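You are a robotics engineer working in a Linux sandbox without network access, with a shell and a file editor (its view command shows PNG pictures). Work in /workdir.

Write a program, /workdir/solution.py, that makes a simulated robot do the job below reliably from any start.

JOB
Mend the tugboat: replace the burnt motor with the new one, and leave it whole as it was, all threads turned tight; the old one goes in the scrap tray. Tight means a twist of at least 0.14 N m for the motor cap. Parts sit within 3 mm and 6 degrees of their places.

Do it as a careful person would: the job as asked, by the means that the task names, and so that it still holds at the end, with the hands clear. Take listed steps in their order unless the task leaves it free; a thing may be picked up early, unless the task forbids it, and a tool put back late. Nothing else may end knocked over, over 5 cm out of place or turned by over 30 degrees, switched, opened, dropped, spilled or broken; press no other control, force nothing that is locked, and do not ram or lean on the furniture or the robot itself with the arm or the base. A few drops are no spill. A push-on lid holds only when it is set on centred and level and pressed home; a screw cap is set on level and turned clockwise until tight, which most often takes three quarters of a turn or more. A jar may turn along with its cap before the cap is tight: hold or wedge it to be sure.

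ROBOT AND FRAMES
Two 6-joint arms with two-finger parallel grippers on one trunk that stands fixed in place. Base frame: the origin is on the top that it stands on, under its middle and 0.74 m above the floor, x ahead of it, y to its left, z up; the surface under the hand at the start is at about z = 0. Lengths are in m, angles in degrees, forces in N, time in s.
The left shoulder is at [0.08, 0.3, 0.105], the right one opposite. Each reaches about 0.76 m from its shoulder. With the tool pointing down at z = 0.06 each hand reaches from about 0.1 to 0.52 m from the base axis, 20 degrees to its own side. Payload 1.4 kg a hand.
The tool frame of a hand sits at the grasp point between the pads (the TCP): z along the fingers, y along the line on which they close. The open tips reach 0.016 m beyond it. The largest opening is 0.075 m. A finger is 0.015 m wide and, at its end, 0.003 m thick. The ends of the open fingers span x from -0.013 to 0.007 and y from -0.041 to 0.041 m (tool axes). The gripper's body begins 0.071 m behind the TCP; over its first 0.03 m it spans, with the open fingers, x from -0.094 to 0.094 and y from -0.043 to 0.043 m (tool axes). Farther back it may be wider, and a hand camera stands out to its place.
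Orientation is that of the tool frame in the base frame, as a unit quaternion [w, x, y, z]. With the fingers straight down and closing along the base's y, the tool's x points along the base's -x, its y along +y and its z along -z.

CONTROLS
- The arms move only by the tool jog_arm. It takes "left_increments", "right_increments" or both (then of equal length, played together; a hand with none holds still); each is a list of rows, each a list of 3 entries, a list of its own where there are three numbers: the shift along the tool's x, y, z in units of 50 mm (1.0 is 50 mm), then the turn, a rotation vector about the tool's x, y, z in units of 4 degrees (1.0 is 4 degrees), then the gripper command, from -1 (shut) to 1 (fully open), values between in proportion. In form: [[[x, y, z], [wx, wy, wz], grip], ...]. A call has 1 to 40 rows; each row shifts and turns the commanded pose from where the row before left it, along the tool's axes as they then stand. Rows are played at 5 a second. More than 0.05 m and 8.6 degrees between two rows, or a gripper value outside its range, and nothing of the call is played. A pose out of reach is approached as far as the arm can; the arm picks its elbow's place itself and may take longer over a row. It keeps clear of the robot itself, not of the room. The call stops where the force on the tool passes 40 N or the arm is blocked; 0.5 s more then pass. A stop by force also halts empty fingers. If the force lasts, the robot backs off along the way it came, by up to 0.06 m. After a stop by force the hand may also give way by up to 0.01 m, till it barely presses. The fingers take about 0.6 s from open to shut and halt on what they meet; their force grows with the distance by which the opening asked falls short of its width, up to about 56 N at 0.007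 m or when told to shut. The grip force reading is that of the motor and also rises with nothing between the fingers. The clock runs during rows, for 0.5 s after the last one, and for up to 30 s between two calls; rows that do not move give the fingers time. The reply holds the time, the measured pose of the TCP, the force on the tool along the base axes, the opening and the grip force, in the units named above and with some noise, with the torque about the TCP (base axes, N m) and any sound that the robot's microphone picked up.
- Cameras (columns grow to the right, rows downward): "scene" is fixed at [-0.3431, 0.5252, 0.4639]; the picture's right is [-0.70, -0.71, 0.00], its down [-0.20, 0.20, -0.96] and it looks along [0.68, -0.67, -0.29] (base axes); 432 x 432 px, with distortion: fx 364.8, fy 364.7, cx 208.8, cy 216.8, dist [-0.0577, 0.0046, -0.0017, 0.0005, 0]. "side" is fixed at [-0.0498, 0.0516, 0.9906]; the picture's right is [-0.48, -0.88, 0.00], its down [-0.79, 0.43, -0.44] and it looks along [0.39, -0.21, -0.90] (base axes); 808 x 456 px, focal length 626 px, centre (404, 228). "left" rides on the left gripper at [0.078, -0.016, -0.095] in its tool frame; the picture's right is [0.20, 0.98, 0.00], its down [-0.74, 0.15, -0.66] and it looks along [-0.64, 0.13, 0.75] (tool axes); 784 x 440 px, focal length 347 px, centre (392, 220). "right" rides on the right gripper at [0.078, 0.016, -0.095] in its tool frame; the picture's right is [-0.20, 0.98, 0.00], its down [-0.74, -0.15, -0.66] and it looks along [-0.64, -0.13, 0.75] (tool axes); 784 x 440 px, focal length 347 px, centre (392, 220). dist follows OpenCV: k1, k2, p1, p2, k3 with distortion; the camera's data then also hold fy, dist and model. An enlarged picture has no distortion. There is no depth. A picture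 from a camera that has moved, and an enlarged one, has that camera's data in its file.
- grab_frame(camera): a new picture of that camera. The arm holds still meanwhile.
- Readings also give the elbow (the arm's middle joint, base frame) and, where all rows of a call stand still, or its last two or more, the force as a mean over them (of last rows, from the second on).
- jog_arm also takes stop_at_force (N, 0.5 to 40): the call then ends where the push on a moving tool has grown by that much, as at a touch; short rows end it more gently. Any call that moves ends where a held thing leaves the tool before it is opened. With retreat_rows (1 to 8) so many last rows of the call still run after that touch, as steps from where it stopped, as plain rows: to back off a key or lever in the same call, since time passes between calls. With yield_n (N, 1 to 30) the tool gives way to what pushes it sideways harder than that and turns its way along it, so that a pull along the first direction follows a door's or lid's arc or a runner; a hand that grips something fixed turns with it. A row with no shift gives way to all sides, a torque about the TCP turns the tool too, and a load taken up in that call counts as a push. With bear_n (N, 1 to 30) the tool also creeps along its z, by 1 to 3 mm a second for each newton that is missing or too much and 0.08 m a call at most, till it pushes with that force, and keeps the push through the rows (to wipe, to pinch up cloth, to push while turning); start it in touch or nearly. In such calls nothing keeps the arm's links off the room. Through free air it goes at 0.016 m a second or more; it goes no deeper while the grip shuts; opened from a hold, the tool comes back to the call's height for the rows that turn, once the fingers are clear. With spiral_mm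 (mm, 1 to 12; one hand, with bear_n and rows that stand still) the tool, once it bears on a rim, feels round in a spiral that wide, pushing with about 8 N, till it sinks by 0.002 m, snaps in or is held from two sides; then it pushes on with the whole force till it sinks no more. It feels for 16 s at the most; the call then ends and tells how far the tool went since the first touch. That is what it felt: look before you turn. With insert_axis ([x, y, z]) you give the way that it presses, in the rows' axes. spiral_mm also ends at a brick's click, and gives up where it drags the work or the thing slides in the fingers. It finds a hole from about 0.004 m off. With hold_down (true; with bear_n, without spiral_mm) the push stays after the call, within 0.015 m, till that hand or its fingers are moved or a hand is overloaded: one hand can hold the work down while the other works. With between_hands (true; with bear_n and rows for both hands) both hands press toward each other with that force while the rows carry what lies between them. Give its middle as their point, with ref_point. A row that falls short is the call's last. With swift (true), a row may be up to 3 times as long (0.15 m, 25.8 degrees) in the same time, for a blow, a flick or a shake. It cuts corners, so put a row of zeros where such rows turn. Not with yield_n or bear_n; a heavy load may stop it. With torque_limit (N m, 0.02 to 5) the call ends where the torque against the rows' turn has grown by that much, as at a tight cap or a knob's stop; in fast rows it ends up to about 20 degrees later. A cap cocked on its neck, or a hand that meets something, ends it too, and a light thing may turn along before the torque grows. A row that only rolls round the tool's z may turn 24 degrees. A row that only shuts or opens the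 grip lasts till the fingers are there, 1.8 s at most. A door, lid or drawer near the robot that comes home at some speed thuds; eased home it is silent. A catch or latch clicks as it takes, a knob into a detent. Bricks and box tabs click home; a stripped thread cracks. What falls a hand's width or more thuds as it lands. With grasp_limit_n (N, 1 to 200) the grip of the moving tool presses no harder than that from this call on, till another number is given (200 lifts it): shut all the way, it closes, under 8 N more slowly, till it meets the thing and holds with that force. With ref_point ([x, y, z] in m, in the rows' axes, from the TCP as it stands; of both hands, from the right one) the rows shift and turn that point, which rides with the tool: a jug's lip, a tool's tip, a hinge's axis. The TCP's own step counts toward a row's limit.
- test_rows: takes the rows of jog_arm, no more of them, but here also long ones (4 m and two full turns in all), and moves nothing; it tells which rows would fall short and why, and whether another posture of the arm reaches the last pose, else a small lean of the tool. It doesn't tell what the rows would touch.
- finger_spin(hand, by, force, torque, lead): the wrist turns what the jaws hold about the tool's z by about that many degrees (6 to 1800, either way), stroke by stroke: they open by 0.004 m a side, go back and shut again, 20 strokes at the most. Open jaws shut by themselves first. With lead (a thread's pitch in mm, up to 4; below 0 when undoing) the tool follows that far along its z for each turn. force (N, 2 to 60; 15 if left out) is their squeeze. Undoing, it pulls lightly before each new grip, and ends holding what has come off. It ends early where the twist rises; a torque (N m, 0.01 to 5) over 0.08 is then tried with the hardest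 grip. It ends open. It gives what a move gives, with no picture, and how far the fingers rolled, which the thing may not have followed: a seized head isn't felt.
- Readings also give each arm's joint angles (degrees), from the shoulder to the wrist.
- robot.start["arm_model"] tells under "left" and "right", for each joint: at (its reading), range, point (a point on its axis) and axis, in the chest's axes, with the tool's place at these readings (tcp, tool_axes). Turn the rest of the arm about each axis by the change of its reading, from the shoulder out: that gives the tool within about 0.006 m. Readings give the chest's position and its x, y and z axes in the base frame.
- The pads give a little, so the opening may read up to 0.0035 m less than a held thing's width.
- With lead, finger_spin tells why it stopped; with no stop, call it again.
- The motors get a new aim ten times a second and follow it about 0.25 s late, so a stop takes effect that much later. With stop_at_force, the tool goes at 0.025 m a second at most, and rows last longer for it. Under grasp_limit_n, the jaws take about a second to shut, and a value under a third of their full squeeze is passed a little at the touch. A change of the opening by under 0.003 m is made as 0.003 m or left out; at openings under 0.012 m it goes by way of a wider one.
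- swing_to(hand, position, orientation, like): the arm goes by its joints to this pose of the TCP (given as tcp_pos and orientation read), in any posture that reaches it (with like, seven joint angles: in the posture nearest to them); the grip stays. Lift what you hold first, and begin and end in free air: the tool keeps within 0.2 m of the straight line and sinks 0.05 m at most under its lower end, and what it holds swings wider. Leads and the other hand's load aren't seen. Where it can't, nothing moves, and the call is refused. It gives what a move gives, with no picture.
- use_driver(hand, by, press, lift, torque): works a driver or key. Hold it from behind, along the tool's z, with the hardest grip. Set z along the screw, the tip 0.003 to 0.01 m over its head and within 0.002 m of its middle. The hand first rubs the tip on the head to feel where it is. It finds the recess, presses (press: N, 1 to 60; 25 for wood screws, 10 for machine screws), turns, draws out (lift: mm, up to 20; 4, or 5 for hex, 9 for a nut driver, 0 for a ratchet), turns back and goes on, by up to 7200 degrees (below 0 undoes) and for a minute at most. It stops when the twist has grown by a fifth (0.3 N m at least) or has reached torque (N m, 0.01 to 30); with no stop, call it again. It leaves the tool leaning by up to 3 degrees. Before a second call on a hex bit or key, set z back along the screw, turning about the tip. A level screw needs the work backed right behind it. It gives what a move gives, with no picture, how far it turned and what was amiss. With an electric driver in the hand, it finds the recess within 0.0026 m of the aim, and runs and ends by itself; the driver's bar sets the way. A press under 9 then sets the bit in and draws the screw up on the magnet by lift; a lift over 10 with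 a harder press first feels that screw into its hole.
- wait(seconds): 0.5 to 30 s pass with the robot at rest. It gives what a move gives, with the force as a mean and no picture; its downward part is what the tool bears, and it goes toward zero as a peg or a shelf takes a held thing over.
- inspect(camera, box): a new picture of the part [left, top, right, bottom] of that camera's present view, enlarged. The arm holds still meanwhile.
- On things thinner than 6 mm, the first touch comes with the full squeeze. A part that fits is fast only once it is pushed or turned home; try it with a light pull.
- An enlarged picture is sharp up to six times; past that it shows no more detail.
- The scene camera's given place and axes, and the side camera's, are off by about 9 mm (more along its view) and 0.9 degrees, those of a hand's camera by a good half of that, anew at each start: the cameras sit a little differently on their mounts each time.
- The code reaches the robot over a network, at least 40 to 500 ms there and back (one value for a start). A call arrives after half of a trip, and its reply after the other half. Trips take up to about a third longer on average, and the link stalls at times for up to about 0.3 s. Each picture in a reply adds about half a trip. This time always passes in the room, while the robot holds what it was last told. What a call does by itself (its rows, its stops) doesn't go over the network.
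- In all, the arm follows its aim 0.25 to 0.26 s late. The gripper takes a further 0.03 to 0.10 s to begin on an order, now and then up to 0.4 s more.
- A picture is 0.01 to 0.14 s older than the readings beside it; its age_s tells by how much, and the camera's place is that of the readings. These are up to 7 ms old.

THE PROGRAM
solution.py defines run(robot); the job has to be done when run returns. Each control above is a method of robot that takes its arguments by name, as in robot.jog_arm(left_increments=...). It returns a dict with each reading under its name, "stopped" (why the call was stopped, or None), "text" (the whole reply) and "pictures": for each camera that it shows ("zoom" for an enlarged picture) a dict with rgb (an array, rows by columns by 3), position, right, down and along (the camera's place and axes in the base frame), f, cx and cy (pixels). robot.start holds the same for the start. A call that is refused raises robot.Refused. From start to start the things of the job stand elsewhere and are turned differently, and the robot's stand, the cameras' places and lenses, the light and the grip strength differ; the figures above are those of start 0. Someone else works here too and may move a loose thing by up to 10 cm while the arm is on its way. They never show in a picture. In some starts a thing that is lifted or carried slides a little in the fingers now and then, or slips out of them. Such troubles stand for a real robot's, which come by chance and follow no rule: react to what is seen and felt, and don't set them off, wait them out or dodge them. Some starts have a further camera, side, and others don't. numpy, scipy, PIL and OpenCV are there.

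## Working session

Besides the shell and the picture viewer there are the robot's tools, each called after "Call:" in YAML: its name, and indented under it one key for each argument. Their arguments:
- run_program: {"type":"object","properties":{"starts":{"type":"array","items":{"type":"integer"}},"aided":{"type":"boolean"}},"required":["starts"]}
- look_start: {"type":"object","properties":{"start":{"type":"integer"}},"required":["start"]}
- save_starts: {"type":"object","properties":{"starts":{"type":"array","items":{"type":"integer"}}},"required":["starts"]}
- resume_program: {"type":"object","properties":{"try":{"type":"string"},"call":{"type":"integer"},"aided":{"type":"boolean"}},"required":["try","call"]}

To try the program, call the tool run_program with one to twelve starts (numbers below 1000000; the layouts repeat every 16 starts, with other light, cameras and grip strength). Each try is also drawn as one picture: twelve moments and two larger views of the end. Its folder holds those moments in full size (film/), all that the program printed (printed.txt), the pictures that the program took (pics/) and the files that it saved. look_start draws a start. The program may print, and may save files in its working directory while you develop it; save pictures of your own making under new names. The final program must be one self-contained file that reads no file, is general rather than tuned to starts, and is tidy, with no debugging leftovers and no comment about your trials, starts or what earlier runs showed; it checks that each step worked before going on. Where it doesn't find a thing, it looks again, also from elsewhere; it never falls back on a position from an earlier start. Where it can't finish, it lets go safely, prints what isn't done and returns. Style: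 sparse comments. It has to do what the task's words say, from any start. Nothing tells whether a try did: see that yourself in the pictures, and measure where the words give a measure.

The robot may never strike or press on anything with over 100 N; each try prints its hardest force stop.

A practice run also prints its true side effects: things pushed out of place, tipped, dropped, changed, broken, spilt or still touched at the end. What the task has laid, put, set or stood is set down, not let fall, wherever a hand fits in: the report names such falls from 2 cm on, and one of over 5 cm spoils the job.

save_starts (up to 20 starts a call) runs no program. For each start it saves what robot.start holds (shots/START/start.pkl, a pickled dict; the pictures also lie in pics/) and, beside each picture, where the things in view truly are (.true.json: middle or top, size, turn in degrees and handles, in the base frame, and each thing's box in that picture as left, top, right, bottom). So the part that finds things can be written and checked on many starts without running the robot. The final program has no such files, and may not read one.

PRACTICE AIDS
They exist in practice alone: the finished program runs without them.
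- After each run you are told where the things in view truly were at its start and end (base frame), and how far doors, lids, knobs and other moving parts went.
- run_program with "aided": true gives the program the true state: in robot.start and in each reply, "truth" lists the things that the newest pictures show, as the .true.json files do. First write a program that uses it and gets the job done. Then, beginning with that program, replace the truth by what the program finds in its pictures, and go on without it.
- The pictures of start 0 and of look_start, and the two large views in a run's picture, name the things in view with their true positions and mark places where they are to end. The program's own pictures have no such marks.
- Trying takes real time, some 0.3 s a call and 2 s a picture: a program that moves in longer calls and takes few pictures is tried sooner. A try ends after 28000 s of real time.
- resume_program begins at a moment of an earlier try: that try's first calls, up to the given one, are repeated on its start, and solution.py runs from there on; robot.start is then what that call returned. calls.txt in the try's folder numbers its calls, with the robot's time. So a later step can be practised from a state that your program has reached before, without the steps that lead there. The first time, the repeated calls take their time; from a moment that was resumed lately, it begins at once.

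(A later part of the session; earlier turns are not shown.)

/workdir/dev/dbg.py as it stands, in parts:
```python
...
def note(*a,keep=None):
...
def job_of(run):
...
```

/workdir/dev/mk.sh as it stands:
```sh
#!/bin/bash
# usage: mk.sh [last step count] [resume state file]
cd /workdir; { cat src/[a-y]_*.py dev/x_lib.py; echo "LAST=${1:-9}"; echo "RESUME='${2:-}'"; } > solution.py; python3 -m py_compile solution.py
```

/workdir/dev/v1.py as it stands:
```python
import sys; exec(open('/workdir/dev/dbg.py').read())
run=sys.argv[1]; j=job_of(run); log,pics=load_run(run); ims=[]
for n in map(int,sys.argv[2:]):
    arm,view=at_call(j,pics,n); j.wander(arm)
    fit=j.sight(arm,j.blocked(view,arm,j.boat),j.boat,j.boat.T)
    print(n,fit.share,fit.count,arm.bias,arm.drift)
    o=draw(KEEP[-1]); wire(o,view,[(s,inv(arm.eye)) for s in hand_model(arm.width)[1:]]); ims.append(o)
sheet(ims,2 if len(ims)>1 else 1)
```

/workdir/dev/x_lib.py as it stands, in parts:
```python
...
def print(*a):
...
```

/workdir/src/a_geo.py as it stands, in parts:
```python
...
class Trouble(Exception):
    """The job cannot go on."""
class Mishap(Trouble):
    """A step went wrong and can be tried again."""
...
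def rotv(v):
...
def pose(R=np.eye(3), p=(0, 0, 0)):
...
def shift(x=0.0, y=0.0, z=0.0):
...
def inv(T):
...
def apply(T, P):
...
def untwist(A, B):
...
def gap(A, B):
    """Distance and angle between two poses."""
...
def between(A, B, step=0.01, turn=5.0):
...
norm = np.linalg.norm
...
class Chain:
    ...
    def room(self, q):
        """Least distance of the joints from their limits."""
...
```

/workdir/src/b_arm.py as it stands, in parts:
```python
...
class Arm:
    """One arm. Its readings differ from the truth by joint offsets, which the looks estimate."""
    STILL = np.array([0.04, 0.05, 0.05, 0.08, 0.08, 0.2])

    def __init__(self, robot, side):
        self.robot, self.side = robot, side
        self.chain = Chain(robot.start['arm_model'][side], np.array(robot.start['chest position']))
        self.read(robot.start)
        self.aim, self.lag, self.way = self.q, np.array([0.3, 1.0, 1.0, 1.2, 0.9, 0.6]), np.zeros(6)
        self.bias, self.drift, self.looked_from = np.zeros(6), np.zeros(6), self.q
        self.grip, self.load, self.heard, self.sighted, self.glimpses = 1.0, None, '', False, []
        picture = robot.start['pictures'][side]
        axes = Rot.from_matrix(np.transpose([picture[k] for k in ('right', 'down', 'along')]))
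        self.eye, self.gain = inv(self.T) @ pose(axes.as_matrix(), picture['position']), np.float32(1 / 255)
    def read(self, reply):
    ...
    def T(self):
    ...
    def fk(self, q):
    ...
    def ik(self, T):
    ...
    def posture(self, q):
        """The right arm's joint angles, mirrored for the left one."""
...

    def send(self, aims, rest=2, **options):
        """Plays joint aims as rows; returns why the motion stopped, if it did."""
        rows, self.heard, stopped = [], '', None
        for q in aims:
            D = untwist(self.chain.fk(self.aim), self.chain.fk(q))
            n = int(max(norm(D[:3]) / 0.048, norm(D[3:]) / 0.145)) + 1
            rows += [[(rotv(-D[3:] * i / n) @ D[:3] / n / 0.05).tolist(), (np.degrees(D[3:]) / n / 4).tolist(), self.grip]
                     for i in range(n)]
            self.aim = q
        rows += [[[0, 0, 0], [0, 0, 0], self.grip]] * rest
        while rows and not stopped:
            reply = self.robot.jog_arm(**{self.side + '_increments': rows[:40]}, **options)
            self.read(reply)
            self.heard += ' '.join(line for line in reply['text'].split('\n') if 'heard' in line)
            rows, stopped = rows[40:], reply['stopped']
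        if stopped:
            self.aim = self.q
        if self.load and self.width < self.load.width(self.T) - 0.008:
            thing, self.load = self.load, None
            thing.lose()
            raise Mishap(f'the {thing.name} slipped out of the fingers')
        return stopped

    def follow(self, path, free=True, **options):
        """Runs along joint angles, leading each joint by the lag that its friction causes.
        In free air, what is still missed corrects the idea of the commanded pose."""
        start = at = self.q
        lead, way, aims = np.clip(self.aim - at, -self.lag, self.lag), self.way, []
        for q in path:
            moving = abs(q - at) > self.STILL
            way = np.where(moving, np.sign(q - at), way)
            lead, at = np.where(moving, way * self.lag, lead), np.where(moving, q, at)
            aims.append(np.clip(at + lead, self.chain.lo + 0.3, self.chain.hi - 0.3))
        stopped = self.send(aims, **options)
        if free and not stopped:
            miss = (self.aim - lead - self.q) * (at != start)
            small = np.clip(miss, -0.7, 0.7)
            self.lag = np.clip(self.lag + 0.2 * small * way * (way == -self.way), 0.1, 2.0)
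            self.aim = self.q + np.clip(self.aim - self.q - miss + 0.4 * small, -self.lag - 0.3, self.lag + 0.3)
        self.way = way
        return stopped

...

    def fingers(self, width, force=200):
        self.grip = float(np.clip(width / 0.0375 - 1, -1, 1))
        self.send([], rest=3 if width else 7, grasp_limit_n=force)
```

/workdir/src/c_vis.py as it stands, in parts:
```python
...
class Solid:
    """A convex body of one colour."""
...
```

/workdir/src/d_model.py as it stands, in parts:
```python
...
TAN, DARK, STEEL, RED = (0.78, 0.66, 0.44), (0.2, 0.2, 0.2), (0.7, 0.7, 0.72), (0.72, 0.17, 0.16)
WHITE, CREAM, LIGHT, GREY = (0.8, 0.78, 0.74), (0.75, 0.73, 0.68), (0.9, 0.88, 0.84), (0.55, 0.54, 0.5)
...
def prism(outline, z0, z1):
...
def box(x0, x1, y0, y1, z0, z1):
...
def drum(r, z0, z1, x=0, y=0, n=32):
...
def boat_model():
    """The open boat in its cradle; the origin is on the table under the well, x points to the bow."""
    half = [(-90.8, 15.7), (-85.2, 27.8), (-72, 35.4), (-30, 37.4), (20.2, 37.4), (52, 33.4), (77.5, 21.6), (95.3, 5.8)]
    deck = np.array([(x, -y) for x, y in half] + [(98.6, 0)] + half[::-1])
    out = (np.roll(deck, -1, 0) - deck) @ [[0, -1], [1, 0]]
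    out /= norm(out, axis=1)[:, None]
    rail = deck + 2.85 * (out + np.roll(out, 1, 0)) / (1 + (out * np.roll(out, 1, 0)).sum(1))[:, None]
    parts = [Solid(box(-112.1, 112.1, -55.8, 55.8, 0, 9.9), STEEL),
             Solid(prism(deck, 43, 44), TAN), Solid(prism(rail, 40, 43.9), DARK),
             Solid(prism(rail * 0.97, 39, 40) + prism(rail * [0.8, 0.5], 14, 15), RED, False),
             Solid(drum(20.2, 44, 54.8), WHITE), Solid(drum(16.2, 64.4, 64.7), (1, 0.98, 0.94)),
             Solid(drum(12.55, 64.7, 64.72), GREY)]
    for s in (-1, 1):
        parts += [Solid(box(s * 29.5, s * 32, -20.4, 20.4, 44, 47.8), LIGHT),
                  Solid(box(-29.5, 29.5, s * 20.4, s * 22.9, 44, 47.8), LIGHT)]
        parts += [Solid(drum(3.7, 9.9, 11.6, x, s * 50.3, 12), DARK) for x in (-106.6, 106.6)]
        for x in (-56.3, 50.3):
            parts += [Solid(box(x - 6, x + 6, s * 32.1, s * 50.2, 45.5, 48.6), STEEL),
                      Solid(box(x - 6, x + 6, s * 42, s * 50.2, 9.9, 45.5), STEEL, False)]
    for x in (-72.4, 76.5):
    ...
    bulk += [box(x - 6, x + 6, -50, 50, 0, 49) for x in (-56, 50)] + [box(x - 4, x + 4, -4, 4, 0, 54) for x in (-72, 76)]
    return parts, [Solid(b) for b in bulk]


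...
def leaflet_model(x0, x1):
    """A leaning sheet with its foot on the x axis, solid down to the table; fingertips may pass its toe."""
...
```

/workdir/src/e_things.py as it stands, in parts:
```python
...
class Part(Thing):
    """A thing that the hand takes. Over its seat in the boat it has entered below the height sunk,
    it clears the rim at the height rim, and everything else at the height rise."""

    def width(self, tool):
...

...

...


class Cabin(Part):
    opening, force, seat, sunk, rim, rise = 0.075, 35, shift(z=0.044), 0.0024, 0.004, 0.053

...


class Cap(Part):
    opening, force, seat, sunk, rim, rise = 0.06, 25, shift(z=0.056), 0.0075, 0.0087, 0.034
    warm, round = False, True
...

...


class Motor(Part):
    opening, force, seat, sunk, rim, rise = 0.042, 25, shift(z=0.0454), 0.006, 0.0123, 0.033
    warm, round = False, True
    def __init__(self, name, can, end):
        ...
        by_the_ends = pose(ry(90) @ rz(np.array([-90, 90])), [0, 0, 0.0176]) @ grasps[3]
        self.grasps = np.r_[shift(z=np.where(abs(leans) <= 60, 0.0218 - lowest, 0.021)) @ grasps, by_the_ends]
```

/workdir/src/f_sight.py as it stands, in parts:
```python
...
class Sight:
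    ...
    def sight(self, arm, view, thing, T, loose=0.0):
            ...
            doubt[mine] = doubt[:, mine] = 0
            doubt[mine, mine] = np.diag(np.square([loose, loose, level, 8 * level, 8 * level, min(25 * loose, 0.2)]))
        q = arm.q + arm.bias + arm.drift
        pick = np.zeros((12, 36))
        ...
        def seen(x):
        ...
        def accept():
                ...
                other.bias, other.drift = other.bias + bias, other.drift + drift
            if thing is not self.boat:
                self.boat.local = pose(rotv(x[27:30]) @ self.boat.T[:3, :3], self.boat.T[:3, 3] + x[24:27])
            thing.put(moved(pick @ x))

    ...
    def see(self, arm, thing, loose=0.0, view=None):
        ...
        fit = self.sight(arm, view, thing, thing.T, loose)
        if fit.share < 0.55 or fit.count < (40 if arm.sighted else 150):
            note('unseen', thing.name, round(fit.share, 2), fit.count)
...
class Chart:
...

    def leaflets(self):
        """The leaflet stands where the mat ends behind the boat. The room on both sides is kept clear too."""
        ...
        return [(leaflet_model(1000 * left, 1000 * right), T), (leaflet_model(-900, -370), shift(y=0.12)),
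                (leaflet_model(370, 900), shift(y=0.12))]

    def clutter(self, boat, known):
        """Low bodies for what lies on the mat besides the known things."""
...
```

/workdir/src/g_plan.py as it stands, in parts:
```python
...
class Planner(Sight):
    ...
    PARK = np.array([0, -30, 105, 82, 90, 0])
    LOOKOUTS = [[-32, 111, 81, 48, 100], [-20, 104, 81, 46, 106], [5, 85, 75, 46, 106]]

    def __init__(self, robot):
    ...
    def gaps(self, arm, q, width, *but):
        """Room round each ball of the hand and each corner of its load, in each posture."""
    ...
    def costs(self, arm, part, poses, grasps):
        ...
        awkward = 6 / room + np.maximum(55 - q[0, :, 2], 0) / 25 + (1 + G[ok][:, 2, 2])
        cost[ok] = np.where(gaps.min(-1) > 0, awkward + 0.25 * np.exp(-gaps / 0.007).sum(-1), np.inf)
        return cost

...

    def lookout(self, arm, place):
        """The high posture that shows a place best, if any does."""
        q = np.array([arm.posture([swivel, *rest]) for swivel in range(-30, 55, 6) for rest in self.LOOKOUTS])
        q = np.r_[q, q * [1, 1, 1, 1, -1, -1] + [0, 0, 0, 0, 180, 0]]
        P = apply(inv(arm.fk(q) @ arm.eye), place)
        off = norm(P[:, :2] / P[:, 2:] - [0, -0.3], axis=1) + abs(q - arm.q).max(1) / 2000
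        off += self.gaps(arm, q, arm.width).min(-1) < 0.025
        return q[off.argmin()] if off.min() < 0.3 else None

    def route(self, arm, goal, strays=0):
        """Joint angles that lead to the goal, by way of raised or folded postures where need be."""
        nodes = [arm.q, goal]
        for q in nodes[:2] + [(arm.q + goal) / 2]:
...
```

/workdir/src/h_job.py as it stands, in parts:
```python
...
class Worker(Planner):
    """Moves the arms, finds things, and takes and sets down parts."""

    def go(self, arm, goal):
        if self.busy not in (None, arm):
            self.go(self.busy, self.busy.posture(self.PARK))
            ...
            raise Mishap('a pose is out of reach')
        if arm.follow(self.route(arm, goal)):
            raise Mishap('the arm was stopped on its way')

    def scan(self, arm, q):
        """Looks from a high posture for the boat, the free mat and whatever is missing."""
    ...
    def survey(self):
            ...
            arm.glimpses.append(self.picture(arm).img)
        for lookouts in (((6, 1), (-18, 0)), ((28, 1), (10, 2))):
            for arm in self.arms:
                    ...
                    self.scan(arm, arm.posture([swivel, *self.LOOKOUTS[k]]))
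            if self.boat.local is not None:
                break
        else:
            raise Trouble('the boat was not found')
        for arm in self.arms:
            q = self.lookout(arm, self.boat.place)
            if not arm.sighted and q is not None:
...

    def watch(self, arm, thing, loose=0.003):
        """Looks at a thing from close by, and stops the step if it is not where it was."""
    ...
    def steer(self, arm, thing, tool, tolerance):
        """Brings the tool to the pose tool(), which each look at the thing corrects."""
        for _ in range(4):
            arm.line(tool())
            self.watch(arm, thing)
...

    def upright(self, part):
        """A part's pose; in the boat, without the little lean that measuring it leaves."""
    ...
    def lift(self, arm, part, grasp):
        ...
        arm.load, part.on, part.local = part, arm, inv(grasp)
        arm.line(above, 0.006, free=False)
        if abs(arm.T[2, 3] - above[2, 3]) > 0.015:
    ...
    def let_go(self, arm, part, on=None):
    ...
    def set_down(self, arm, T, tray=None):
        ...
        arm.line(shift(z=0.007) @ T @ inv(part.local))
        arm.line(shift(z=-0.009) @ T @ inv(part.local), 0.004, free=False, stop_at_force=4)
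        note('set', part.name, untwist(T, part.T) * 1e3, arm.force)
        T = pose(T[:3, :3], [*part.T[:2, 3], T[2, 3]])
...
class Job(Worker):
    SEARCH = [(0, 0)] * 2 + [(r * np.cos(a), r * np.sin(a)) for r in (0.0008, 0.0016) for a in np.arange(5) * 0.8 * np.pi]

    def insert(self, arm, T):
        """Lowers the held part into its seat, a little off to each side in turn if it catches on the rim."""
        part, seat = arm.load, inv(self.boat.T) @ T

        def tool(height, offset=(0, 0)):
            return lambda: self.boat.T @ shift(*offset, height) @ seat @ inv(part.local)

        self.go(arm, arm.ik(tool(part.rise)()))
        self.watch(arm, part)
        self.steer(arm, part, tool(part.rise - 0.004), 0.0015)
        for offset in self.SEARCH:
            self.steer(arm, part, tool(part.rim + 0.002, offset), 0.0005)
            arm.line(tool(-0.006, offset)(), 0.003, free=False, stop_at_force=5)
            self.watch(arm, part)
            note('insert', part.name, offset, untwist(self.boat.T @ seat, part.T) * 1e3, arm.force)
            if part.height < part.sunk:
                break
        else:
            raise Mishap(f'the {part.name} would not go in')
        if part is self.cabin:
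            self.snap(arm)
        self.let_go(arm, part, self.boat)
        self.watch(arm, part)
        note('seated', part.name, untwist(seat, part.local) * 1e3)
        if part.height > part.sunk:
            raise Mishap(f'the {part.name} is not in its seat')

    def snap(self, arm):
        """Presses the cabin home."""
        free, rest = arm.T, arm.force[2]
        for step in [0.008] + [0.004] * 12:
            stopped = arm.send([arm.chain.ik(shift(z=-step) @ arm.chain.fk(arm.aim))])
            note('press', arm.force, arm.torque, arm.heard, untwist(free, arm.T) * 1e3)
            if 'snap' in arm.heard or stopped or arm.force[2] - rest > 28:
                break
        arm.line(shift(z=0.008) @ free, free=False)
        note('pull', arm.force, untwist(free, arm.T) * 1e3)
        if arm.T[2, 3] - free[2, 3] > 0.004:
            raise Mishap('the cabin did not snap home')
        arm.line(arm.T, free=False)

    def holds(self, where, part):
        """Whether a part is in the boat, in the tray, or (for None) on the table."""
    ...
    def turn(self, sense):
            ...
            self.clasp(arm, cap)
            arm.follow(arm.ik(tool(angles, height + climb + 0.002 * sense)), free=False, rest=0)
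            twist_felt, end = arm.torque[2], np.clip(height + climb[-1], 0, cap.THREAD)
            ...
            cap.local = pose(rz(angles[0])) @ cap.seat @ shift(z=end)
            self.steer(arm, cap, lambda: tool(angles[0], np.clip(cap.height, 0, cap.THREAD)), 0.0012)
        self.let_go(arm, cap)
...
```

View /tmp/a.png

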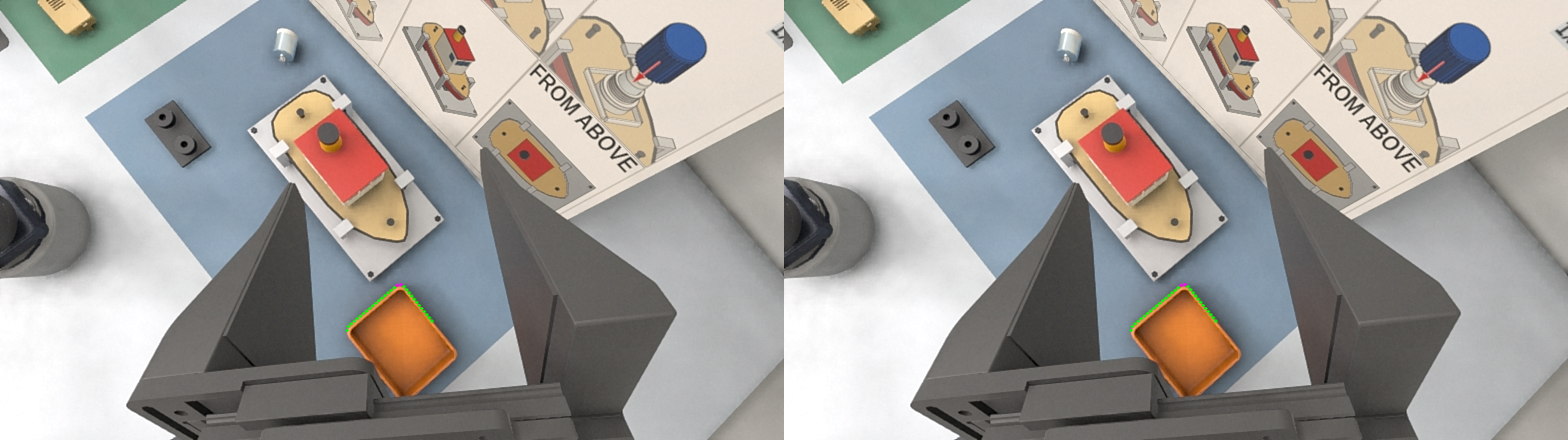

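```bash
cd /workdir; cp -r src src_031; cat > dev/ed.py <<'E'
def sub(f,a,b,count=1):
    p='/workdir/src/'+f; s=open(p).read()
    assert s.count(a)>=1,('missing',f,a[:60])
    assert count!=1 or s.count(a)==1,('many',f,a[:60])
    open(p,'w').write(s.replace(a,b))
def block(f,a,b,new):
    """replace from a up to (not including) b"""
    p='/workdir/src/'+f; s=open(p).read(); i=s.index(a); k=s.index(b,i+1) if b else len(s)
    open(p,'w').write(s[:i]+new+s[k:])
E
cat > /tmp/p.py <<'E'
exec(open('/workdir/dev/ed.py').read())
# models
block('d_model.py',"    parts = [Solid(box(-112.1","    return parts, [Solid(b) for b in bulk]","""    parts = [Solid(box(-112.1, 112.1, -55.8, 55.8, 0, 9.7), STEEL),
             Solid(prism(deck, 43, 44), TAN), Solid(prism(rail, 40.8, 43.9), DARK),
             Solid(prism(rail * 0.97, 39, 40) + prism(rail * [0.8, 0.5], 14, 15), RED, False),
             Solid(drum(20.15, 44, 55.4), WHITE), Solid(drum(16.3, 55.4, 66), WHITE), Solid(drum(12.75, 66, 66.02), GREY)]
    for s in (-1, 1):
        for x0, x1, y0, y1, x2, y2 in ((s * 29.15, s * 32.5, -20.4, 20.4, s * 29.45, 20.4),
                                       (-29.15, 29.15, s * 20.45, s * 23.45, 29.15, s * 20.75)):
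            parts += [Solid(box(x0, x1, y0, y1, 47.3, 47.31) + box(x0, x2, y0, y2, 49.05, 49.06), LIGHT),
                      Solid(box(x0, x1, y0, y1, 44, 47.3), GREY, False)]
        parts += [Solid(drum(3.7, 9.7, 11.6, x, s * 50.4, 12), DARK) for x in (-106.7, 106.7)]
        for x in (-56.35, 50.3):
            parts += [Solid(box(x - 6, x + 6, s * 32.2, s * 50.2, 45, 48.7), STEEL),
                      Solid(box(x - 6, x + 6, s * 42, s * 50.2, 9.7, 45), STEEL, False)]
    for x in (-72.4, 76.5):
        parts += [Solid(drum(4.1, 53, 54, x, 0, 12), DARK), Solid(drum(3, 44, 53, x, 0, 8), DARK, False)]
    bulk = [box(-112, 112, -56, 56, 0, 10), prism(rail[::2], 0, 47), drum(21, 0, 56, n=8), drum(17, 0, 66, n=8)]
    bulk += [box(x - 6, x + 6, -50, 50, 0, 49) for x in (-56, 50)] + [box(x - 4, x + 4, -4, 4, 0, 54) for x in (-72, 76)]
""")
sub('d_model.py',"(98.6, 0)","(98.5, 0)")
# things
sub('e_things.py','''Over its seat in the boat it has entered below the height sunk,
    it clears the rim at the height rim, and everything else at the height rise."""''','''Over its seat in the boat it comes to lie below the height sunk,
    clears the rim at the height rim, and everything else at the height rise."""''')
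sub('e_things.py',"0.0024, 0.004, 0.053","0.0026, 0.005, 0.053")
sub('e_things.py',"0.0075, 0.0087, 0.034","0.0075, 0.01, 0.035")
sub('e_things.py',"0.006, 0.0123, 0.033","0.004, 0.0136, 0.034")
sub('e_things.py',"0.0218 - lowest","0.024 - lowest")
# arm
block('b_arm.py',"    def follow(self","    def fingers(self",'''    def follow(self, path, free=True):
        """Runs along joint angles, leading each joint by the lag that its friction causes. In free air
        the lead is taken off at the end, and what is still missed corrects the idea of the commanded pose."""
        start = at = self.q
        lead, way, aims = np.clip(self.aim - at, -self.lag, self.lag), self.way, []
        for q in path:
            moving = abs(q - at) > self.STILL
            way = np.where(moving, np.sign(q - at), way)
            lead, at = np.where(moving, way * self.lag, lead), np.where(moving, q, at)
            aims.append(np.clip(at + lead, self.chain.lo + 0.3, self.chain.hi - 0.3))
        if self.send(aims + aims[-1:] * 2 + [at] * free):
            raise Mishap('the arm was stopped on its way')
        if free:
            miss = (at - self.q) * (at != start)
            note('miss', miss) if abs(miss).max() > 1.5 else 0
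            small = np.clip(miss, -0.5, 0.5)
            self.lag = np.clip(self.lag + 0.2 * small * way * (way == -self.way), 0.1, 2.0)
            self.aim = at - np.clip(miss, -2, 2) + 0.35 * small
        self.way = way

    def line(self, T, step=0.012, free=True):
        path = self.ik(between(self.T, T, step)[1:])
        if self.chain.room(path).min() < -4:
            raise Mishap('a pose is out of reach')
        self.follow(path, free)

    def land(self, T, free=True):
        """Comes down onto a pose with a run-up of every joint, as a short step would stick or jump."""
        q = self.ik(T)
        path = self.ik(between(self.T, self.fk(q - self.RUN_UP))[1:]) if self.chain.room(q) > -2 else q[None]
        if self.chain.room(path).min() < -2:
            raise Mishap('a pose is out of reach')
        self.follow([*path, path[-1], q], free)

    def bearing(self, q, force):
        """The aim that pushes straight down with a force, without a twist, from the posture q."""
        sinks = (self.fk(q)[2, 3] - self.fk(q + 1e-3 * np.eye(6))[:, 2, 3]) / np.radians(1e-3)
        return q + np.degrees(force * sinks / self.STIFFNESS)

''')
sub('b_arm.py',"    STILL = np.array([0.04, 0.05, 0.05, 0.08, 0.08, 0.2])\n","""    STILL = np.array([0.04, 0.05, 0.05, 0.08, 0.08, 0.2])
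    RUN_UP = np.array([0.5, 0.7, 0.8, -1.0, 0.9, 0.7])
    STIFFNESS = np.array([80, 80, 80, 10, 10, 10])
""")
sub('b_arm.py',"def send(self, aims, rest=2, **options):","def send(self, aims, rest=0, **options):")
sub('b_arm.py',"self.send([], rest=3 if width else 7, grasp_limit_n=force)","self.send([self.q], 2 if width else 6, grasp_limit_n=force)")
sub('b_arm.py',"rows, self.heard, stopped = [], '', None","rows, stopped = [], None")
sub('b_arm.py',"self.heard += ' '.join(line for line in reply['text'].split('\\n') if 'heard' in line)","self.heard = ''.join(line for line in reply['text'].split('\\n') if 'heard' in line) or self.heard")
# sight
sub('f_sight.py',"""            doubt[mine, mine] = np.diag(np.square([loose, loose, level, 8 * level, 8 * level, min(25 * loose, 0.2)]))
""","""            spin = 1e-4 if thing.round and abs(T[2, 2]) > 0.9 else min(25 * loose, 0.2)
            doubt[mine, mine] = np.diag(np.square([loose, loose, level, 8 * level, 8 * level, spin]))
""")
sub('f_sight.py',"""            if thing is not self.boat:
                self.boat.local = pose(rotv(x[27:30]) @ self.boat.T[:3, :3], self.boat.T[:3, 3] + x[24:27])
""","""            if self.boat.local is not None:
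                change = pose(rotv(x[27:30]) @ self.boat.T[:3, :3], self.boat.T[:3, 3] + x[24:27]) @ inv(self.boat.T)
                for other in self.things:
                    if other.on is None and other.local is not None:
                        other.local = change @ other.local
""")
sub('f_sight.py',"if fit.share < 0.55 or fit.count < (40 if arm.sighted else 150):","if fit.share < 0.5 or fit.count < (40 if arm.sighted else 150):")
sub('f_sight.py',"(leaflet_model(370, 900), shift(y=0.12))]","(leaflet_model(370, 900), shift(y=0.12)), (Solid(box(500, 900, -900, 900, 0, 900)), np.eye(4))]")
sub('f_sight.py',"    def leaflets(self):",'''    def shows(self, place):
        return self.seen[norm(self.points - place, axis=-1) < 0.06].mean() > 0.6

    def leaflets(self):''')
# planning
sub('g_plan.py',"    LOOKOUTS = [[-32, 111, 81, 48, 100], [-20, 104, 81, 46, 106], [5, 85, 75, 46, 106]]\n","")
sub('g_plan.py',"""        cost[ok] = np.where(gaps.min(-1) > 0, awkward + 0.25 * np.exp(-gaps / 0.007).sum(-1), np.inf)
""","""        tight = 0.25 * np.exp(-gaps / 0.007).sum(-1) + 4000 * np.maximum(-gaps.min(-1), 0)
        cost[ok] = np.where(gaps.min(-1) > -0.002, awkward + tight, np.inf)
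""")
block('g_plan.py',"    def lookout(self","    def route(self",'''    def lookout(self, arm, place):
        """How poorly the best of many high postures shows a place, and that posture."""
        q = arm.posture(self.dice.uniform([-25, -40, 70, 50, 40, -115], [50, 10, 115, 90, 140, 115], (8000, 6)))
        camera = arm.fk(q) @ arm.eye
        P, ray = apply(inv(camera), place), place - camera[:, :3, 3]
        off = norm(P[:, :2] / np.maximum(P[:, 2:], 0.01) - [0, -0.27], axis=1) + abs(q - arm.q).max(1) / 1000
        off += 0.3 * norm(ray[:, :2], axis=1) / abs(ray[:, 2]) + np.maximum(0.3 + ray[:, 2], 0) * 3
        best = np.argsort(off)[:100]
        off = off[best] + 9 * (self.gaps(arm, q[best], arm.width).min(-1) < 0.03)
        return off.min(), q[best[off.argmin()]]

''')
# job
sub('h_job.py',"""        if arm.follow(self.route(arm, goal)):
            raise Mishap('the arm was stopped on its way')
""","        arm.follow(self.route(arm, goal))\n")
block('h_job.py',"        for lookouts in (((6, 1)","    def watch(self",'''        for swivel in (6, 28, 45):
            for arm in self.arms:
                if arm.glimpses or self.boat.local is None:
                    self.scan(arm, arm.posture([swivel, -20, 104, 81, 46, 106]))
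        if self.boat.local is None:
            raise Trouble('the boat was not found')
        for arm in self.arms * 2:
            if not arm.sighted:
                self.look(self.boat.place * [1, 1, 0], [arm])
        for place in self.ROUND_BOAT[:3]:
            if not self.chart.shows(place):
                self.look(apply(self.boat.T, place))
        self.find(self.tray)
        self.find(self.new)
        self.fixtures = self.chart.leaflets() + self.chart.clutter(self.boat, [self.tray, self.new])
        note('leaflet', self.fixtures[0][1][:2, 3] * 1e3, self.fixtures[0][0].v[[0, -1], 0])

    def look(self, place, arms=None):
        """Scans from the best lookout of any hand that is free to go there."""
        arms = arms or ([self.busy] if self.busy.load else [arm for arm in self.arms if arm.sighted])
        views = [self.lookout(arm, place) for arm in arms]
        best = np.argmin([off + 0.1 * (arm is not self.busy) for arm, (off, _) in zip(arms, views)])
        note('look', place, arms[best].side, round(views[best][0], 2), views[best][1].round())
        if views[best][0] < 1:
            self.scan(arms[best], views[best][1])

    def find(self, thing):
        """Looks for a missing thing where it last was, then all round the boat."""
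        places = ([] if thing.last is None else [thing.last * [1, 1, 0]]) + list(apply(self.boat.T, self.ROUND_BOAT))
        for place in places * 2:
            if thing.local is None:
                self.look(place)
        if thing.local is None:
            raise Trouble(f'the {thing.name} was not found')

''')
sub('h_job.py','''takes and sets down parts."""
''','''takes and sets down parts."""
    ROUND_BOAT = [(0, -0.12, 0), (0.18, -0.05, 0), (-0.18, -0.05, 0), (0, 0.07, 0), (0.15, -0.24, 0), (-0.15, -0.24, 0),
                  (0.3, 0, 0), (-0.3, 0, 0)]
''')
block('h_job.py',"        for _ in range(4):\n            arm.line(tool())","    def upright(self",'''        for _ in range(5):
            arm.land(tool())
            if gap(arm.T, tool())[0] > 0.015:
                raise Mishap('something is in the way')
            self.watch(arm, thing)
            miss = (tool() @ inv(arm.T) - np.eye(4)) @ np.r_[thing.place, 1]
            note('steer', thing.name, miss[:3] * 1e3, round(gap(arm.T, tool())[1], 1))
            if norm(miss[:3] * [1, 1, 0.7]) < tolerance and gap(arm.T, tool())[1] < 1000 * tolerance + 0.5:
                break

    def reach(self, arm, part, grasp):
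        """Brings the open fingers down round a part."""
        def tool(height):
            return lambda: shift(z=height) @ self.upright(part) @ grasp

        arm.fingers(part.opening)
        self.go(arm, arm.ik(tool(part.rise)()))
        self.watch(arm, part, 0.012)
        self.steer(arm, part, tool(part.rise - 0.012), 0.0025)
        self.steer(arm, part, tool(0), 0.0014)

''')
sub('h_job.py',"""        arm.line(shift(z=-0.009) @ T @ inv(part.local), 0.004, free=False, stop_at_force=4)
""","""        for depth in (0.005, 0.01, 0.015):
            arm.line(shift(z=-depth) @ T @ inv(part.local), 0.004, free=False)
            if part.T[2, 3] - T[2, 3] + depth > 0.0035:
                break
""")
block('h_job.py',"    SEARCH = [(0, 0)]","    def holds(self",'''    def insert(self, arm, T):
        """Lowers the held part into its seat. Where it lands on the rim, the next try aims off by that much."""
        part, seat, trim = arm.load, inv(self.boat.T) @ T, np.zeros(2)

        def tool(height, offset=(0, 0)):
            return lambda: self.boat.T @ shift(*offset, height) @ seat @ inv(part.local)

        self.go(arm, arm.ik(tool(part.rise)()))
        self.watch(arm, part)
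        self.steer(arm, part, tool(part.rise - 0.008), 0.002)
        self.steer(arm, part, tool(part.rim + 0.003), 0.001)
        for attempt in range(12):
            arm.land(tool(part.rim - 0.004, trim + self.dice.normal(0, 0.0001 * attempt, 2))(), free=False)
            self.watch(arm, part)
            miss = apply(inv(self.boat.T), part.T[:3, 3])[:2]
            note('insert', part.name, trim * 1e3, miss * 1e3, round(part.height * 1e3, 1), arm.force)
            if part.height < part.rim - 0.0012:
                arm.line(tool(part.sunk - 0.007, trim)(), 0.004, free=False)
                self.watch(arm, part)
                if part.height < part.sunk:
                    break
            trim = trim - 0.5 * miss
        else:
            raise Mishap(f'the {part.name} would not go in')
        if part is self.cabin:
            self.snap(arm)
        self.let_go(arm, part, self.boat)
        self.watch(arm, part)
        note('seated', part.name, untwist(seat, part.local) * 1e3)
        if part.height > part.sunk:
            raise Mishap(f'the {part.name} is not in its seat')

    def snap(self, arm):
        """Presses the cabin until it is heard to snap home."""
        q, arm.heard, T0 = arm.q, '', arm.T
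        for force in range(14, 44, 4):
            stopped = arm.send([arm.bearing(q, force)], 2)
            note('press', force, arm.force, arm.torque, arm.heard, untwist(T0, arm.T) * 1e3)
            if 'snap' in arm.heard or stopped or norm(arm.force) > 33:
                break
        arm.send([arm.q], 1)
        if 'snap' not in arm.heard:
            raise Mishap('the cabin did not snap home')

''')
sub('h_job.py',"free=False, rest=0)","free=False)")
sub('h_job.py',"cap.THREAD)), 0.0012)","cap.THREAD)), 0.0014)")
E
python3 /tmp/p.py && dev/mk.sh && cat > /tmp/t.py <<'E'
exec(open('/workdir/dev/dbg.py').read())
j=job_of('031_start0')
for pl in j.ROUND_BOAT:
    t=time.time(); print(pl,[(a.side,round(o,2),q.round()) for a in j.arms for o,q in [j.lookout(a,apply(j.boat.T,pl))]],round(time.time()-t,2))
E
python3 /tmp/t.py; python3 dev/v1.py 031_start6 157 172 393 401
```

```text
(0, -0.12, 0) [('right', 0.27, array([ 29., -22., 115.,  83.,  72.,  55.])), ('left', 0.29, array([-36.,  -7.,  85.,  82., 135., -66.]))] 0.06
(0.18, -0.05, 0) [('right', 0.27, array([   1.,  -15.,  106.,   88.,  102., -103.])), ('left', 0.45, array([ -45.,  -21.,   88.,   65.,  133., -113.]))] 0.05
(-0.18, -0.05, 0) [('right', 0.18, array([35.,  9., 85., 83., 62., 39.])), ('left', 0.19, array([-29.,  -2.,  83.,  88., 122., -76.]))] 0.05
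(0, 0.07, 0) [('right', 0.15, array([-3.,  9., 83., 90., 63., 80.])), ('left', 0.3, array([-44.,   8.,  78.,  57., 112., -94.]))] 0.05
(0.15, -0.24, 0) [('right', 0.88, array([ 32., -33., 111.,  89.,  89.,  93.])), ('left', 0.49, array([-48., -39.,  86.,  88., 134., -91.]))] 0.05
(-0.15, -0.24, 0) [('right', 0.24, array([ 34., -34., 113.,  88.,  51.,  81.])), ('left', 0.21, array([ -45.,  -23.,  112.,   78.,  127., -110.]))] 0.06
(0.3, 0, 0) [('right', 0.11, array([  2.,   3.,  96.,  89., 121., -81.])), ('left', 0.53, array([-48., -10.,  75.,  71., 128., -72.]))] 0.06
(-0.3, 0, 0) [('right', 0.25, array([28.,  7., 76., 81., 47., 63.])), ('left', 0.18, array([  7.,   3., 103.,  82., 123., -57.]))] 0.06
157 0.8141135972461274 473 [-1.55 -0.03 -0.36  0.05  0.43  2.22] [-0.    0.    0.   -0.   -0.02  0.01]
172 0.8450899031811895 611 [-1.01  0.09 -0.35 -0.48  0.5   2.75] [ 0.1  -0.13  0.17 -0.19  0.19  0.11]
393 0.6761363636363636 357 [-0.79  0.01 -0.11 -0.76  0.46  2.9 ] [-0.01  0.22 -0.4   0.16  0.09  0.52]
401 0.6787762906309751 355 [-0.81  0.01 -0.12 -0.76  0.46  2.92] [-0.16  0.25 -0.45  0.04  0.05  0.48]
```

Call:
run_program:
  starts: [32,35,38,39]
  aided: true

```text
start 32: the program ran to its end; ended at 63 s after 23 calls; force stops 0; side effects: none; picture: runs/033_start32/film.png
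truly, at the start (base frame, m): new motor middle [0.337, 0.005, 0.012], turned -49.0 degrees; boat cabin middle [0.297, -0.16, 0.08], turned -90.0 degrees; scrap tray top [0.227, -0.345, 0.004], turned -90.0 degrees; push pin middle [0.357, 0.285, 0.017], turned -90.0 degrees; push pin middle [0.357, 0.231, 0.017], turned -90.0 degrees; drive link middle [0.324, 0.286, 0.017], turned -90.0 degrees; link stand middle [0.337, 0.258, 0.009], turned -90.0 degrees; drive link middle [0.324, 0.232, 0.017], turned -90.0 degrees; leaflet middle [0.507, -0.14, 0.133], turned -86.0 degrees; leaflet middle [0.531, 0.43, 0.133], turned -90.0 degrees; drive motor middle [0.244, 0.29, 0.008], turned -84.0 degrees; drive motor middle [0.244, 0.23, 0.008], turned -94.0 degrees; scrap tray middle [0.227, -0.345, 0.011], turned -90.0 degrees; drive cover middle [0.167, 0.28, 0.006], turned -94.0 degrees; motor stand middle [0.177, 0.0, 0.006], turned -90.0 degrees
truly, at the end (base frame, m): new motor middle [0.337, 0.005, 0.012], turned -49.0 degrees; boat cabin middle [0.297, -0.16, 0.08], turned -90.0 degrees; scrap tray top [0.227, -0.345, 0.004], turned -90.0 degrees; drive motor middle [0.244, 0.29, 0.008], turned -84.0 degrees; drive cover middle [0.167, 0.28, 0.006], turned -94.0 degrees; scrap tray middle [0.227, -0.345, 0.011], turned -90.0 degrees; drive motor middle [0.244, 0.23, 0.008], turned -94.0 degrees; drive link middle [0.324, 0.286, 0.017], turned -90.0 degrees; drive link middle [0.324, 0.232, 0.017], turned -90.0 degrees; push pin middle [0.357, 0.285, 0.017], turned -90.0 degrees; link stand middle [0.337, 0.258, 0.009], turned -90.0 degrees; push pin middle [0.357, 0.231, 0.017], turned -90.0 degrees; leaflet middle [0.507, -0.14, 0.133], turned -86.0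 degrees; leaflet middle [0.531, 0.43, 0.133], turned -90.0 degrees; motor stand middle [0.177, 0.0, 0.006], turned -90.0 degrees
Stopped: a pose is out of reach. Not done: find the boat, the tray and the new motor; take the cabin off; unscrew the cap; set the cap aside; put the burnt motor in the tray; put the new motor in; set the cap on; turn the cap tight; put the cabin back.

start 35: the program ran to its end; ended at 973 s after 479 calls; force stops 0; side effects: none; picture: runs/033_start35/film.png
truly, at the start (base frame, m): new motor middle [0.328, 0.027, 0.018], turned -168.0 degrees; boat cabin middle [0.397, 0.09, 0.08], turned -90.0 degrees; scrap tray top [0.327, -0.095, 0.004], turned -90.0 degrees; motor stand middle [0.277, 0.25, 0.006], turned -90.0 degrees; drive link middle [0.424, 0.482, 0.017], turned -90.0 degrees; push pin middle [0.457, 0.481, 0.017], turned -90.0 degrees; drive motor middle [0.344, 0.48, 0.008], turned -94.0 degrees; scrap tray middle [0.327, -0.095, 0.011], turned -90.0 degrees; link stand middle [0.437, 0.508, 0.009], turned -90.0 degrees; drive link middle [0.424, 0.536, 0.017], turned -90.0 degrees; push pin middle [0.457, 0.535, 0.017], turned -90.0 degrees; drive motor middle [0.344, 0.54, 0.008], turned -84.0 degrees; drive cover middle [0.267, 0.53, 0.006], turned -94.0 degrees; leaflet middle [0.599, 0.0, 0.133], turned -92.0 degrees; leaflet middle [0.631, 0.68, 0.133], turned -90.0 degrees
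truly, at the end (base frame, m): new motor middle [0.397, 0.09, 0.063], turned -168.0 degrees; motor cap middle [0.397, 0.09, 0.071], turned -37.0 degrees; boat cabin middle [0.262, 0.149, 0.036], turned -59.0 degrees; burnt motor middle [0.33, -0.099, 0.022], turned -91.0 degrees; scrap tray top [0.327, -0.095, 0.004], turned -90.0 degrees; motor stand middle [0.277, 0.25, 0.006], turned -90.0 degrees; drive cover middle [0.267, 0.44, 0.006], turned -87.0 degrees; scrap tray middle [0.327, -0.095, 0.011], turned -90.0 degrees; drive cover middle [0.267, 0.53, 0.006], turned -94.0 degrees; drive link middle [0.424, 0.482, 0.017], turned -90.0 degrees; drive motor middle [0.344, 0.54, 0.008], turned -84.0 degrees; push pin middle [0.457, 0.481, 0.017], turned -90.0 degrees; link stand middle [0.437, 0.508, 0.009], turned -90.0 degrees; drive link middle [0.424, 0.536, 0.017], turned -90.0 degrees; push pin middle [0.457, 0.535, 0.017], turned -90.0 degrees
Trying again: the arm was stopped on its way.
Trying again: the arm was stopped on its way.
Trying again: the arm was stopped on its way.
Stopped: the cap could not be turned. Not done: turn the cap tight; put the cabin back.

start 38: the program ran to its end; ended at 738 s after 407 calls; force stops 0; side effects: none; picture: runs/033_start38/film.png
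truly, at the start (base frame, m): new motor middle [0.307, 0.181, 0.018], turned 24.0 degrees; boat cabin middle [0.297, -0.01, 0.08], turned -90.0 degrees; scrap tray top [0.227, -0.195, 0.004], turned -90.0 degrees; push pin middle [0.357, 0.381, 0.017], turned -90.0 degrees; scrap tray middle [0.227, -0.195, 0.011], turned -90.0 degrees; link stand middle [0.337, 0.408, 0.009], turned -90.0 degrees; push pin middle [0.357, 0.435, 0.017], turned -90.0 degrees; drive link middle [0.324, 0.436, 0.017], turned -90.0 degrees; leaflet middle [0.482, -0.136, 0.133], turned -100.0 degrees; drive cover middle [0.167, 0.34, 0.006], turned -87.0 degrees; motor stand middle [0.177, 0.15, 0.006], turned -90.0 degrees; leaflet middle [0.531, 0.58, 0.133], turned -90.0 degrees
truly, at the end (base frame, m): new motor middle [0.297, -0.01, 0.063], turned 52.0 degrees; motor cap middle [0.297, -0.01, 0.071], turned -59.0 degrees; boat cabin middle [0.297, -0.01, 0.08], turned -90.0 degrees; burnt motor middle [0.227, -0.196, 0.022], turned -135.0 degrees; scrap tray top [0.227, -0.195, 0.004], turned -90.0 degrees; drive cover middle [0.167, 0.34, 0.006], turned -87.0 degrees; drive motor middle [0.244, 0.38, 0.008], turned -94.0 degrees; scrap tray middle [0.227, -0.195, 0.011], turned -90.0 degrees; drive cover middle [0.167, 0.43, 0.006], turned -94.0 degrees; drive motor middle [0.244, 0.44, 0.008], turned -84.0 degrees; drive link middle [0.324, 0.436, 0.017], turned -90.0 degrees; link stand middle [0.337, 0.408, 0.009], turned -90.0 degrees; motor stand middle [0.177, 0.15, 0.006], turned -90.0 degrees; leaflet middle [0.482, -0.136, 0.133], turned -100.0 degrees; leaflet middle [0.531, 0.58, 0.133], turned -90.0 degrees
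Trying again: the arm was stopped on its way.
The tugboat is mended.

start 39: the program ran to its end; ended at 826 s after 431 calls; force stops 0; side effects: none; picture: runs/033_start39/film.png
truly, at the start (base frame, m): new motor middle [0.391, 0.028, 0.012], turned 91.0 degrees; boat cabin middle [0.297, 0.04, 0.08], turned -90.0 degrees; scrap tray top [0.227, -0.145, 0.004], turned -90.0 degrees; push pin middle [0.357, 0.431, 0.017], turned -90.0 degrees; drive link middle [0.324, 0.432, 0.017], turned -90.0 degrees; link stand middle [0.337, 0.458, 0.009], turned -90.0 degrees; push pin middle [0.357, 0.485, 0.017], turned -90.0 degrees; drive link middle [0.324, 0.486, 0.017], turned -90.0 degrees; scrap tray middle [0.227, -0.145, 0.011], turned -90.0 degrees; leaflet middle [0.508, 0.057, 0.133], turned -94.0 degrees; motor stand middle [0.177, 0.2, 0.006], turned -90.0 degrees; drive cover middle [0.167, 0.39, 0.006], turned -87.0 degrees; drive cover middle [0.167, 0.48, 0.006], turned -94.0 degrees; leaflet middle [0.531, 0.63, 0.133], turned -90.0 degrees
truly, at the end (base frame, m): new motor middle [0.297, 0.04, 0.063], turned 29.0 degrees; motor cap middle [0.297, 0.04, 0.071], turned -32.0 degrees; boat cabin middle [0.297, 0.04, 0.08], turned -90.0 degrees; burnt motor middle [0.233, -0.15, 0.022], turned -75.0 degrees; scrap tray top [0.227, -0.145, 0.004], turned -90.0 degrees; drive cover middle [0.167, 0.39, 0.006], turned -87.0 degrees; motor stand middle [0.177, 0.2, 0.006], turned -90.0 degrees; drive motor middle [0.244, 0.43, 0.008], turned -94.0 degrees; scrap tray middle [0.227, -0.145, 0.011], turned -90.0 degrees; drive cover middle [0.167, 0.48, 0.006], turned -94.0 degrees; link stand middle [0.337, 0.458,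 0.009], turned -90.0 degrees; drive link middle [0.324, 0.486, 0.017], turned -90.0 degrees; leaflet middle [0.511, 0.057, 0.133], turned -93.0 degrees
Trying again: the cabin is not where it was.
The tugboat is mended.
```

```bash
cd /workdir; ls; wc -l src/*; ls runs | tail -10; cat dev/mk.sh dev/o.sh
```

```text
__pycache__
dev
mont.py
pics
runs
shots
solution.py
src
src_031
src_old
start0
  167 src/a_geo.py
  111 src/b_arm.py
  190 src/c_vis.py
  109 src/d_model.py
  104 src/e_things.py
  234 src/f_sight.py
  160 src/g_plan.py
  348 src/h_job.py
 1423 total
031_start0
031_start3
031_start6
031_start7
032_start3
032_start6
033_start32
033_start35
033_start38
033_start39
#!/bin/bash
# usage: mk.sh [last step count] [resume state file]
cd /workdir; { cat src/[a-y]_*.py dev/x_lib.py; echo "LAST=${1:-9}"; echo "RESUME='${2:-}'"; } > solution.py; python3 -m py_compile solution.py
#!/bin/bash
# o.sh run [grep pattern]
sed -E 's/array\(//g; s/\]\)/]/g; s/ +/ /g; s/\[ /[/g; s/np.float[0-9]*//g' /workdir/runs/$1/out.txt | grep -E "${2:-.}" | cut -c1-${W:-190}
```

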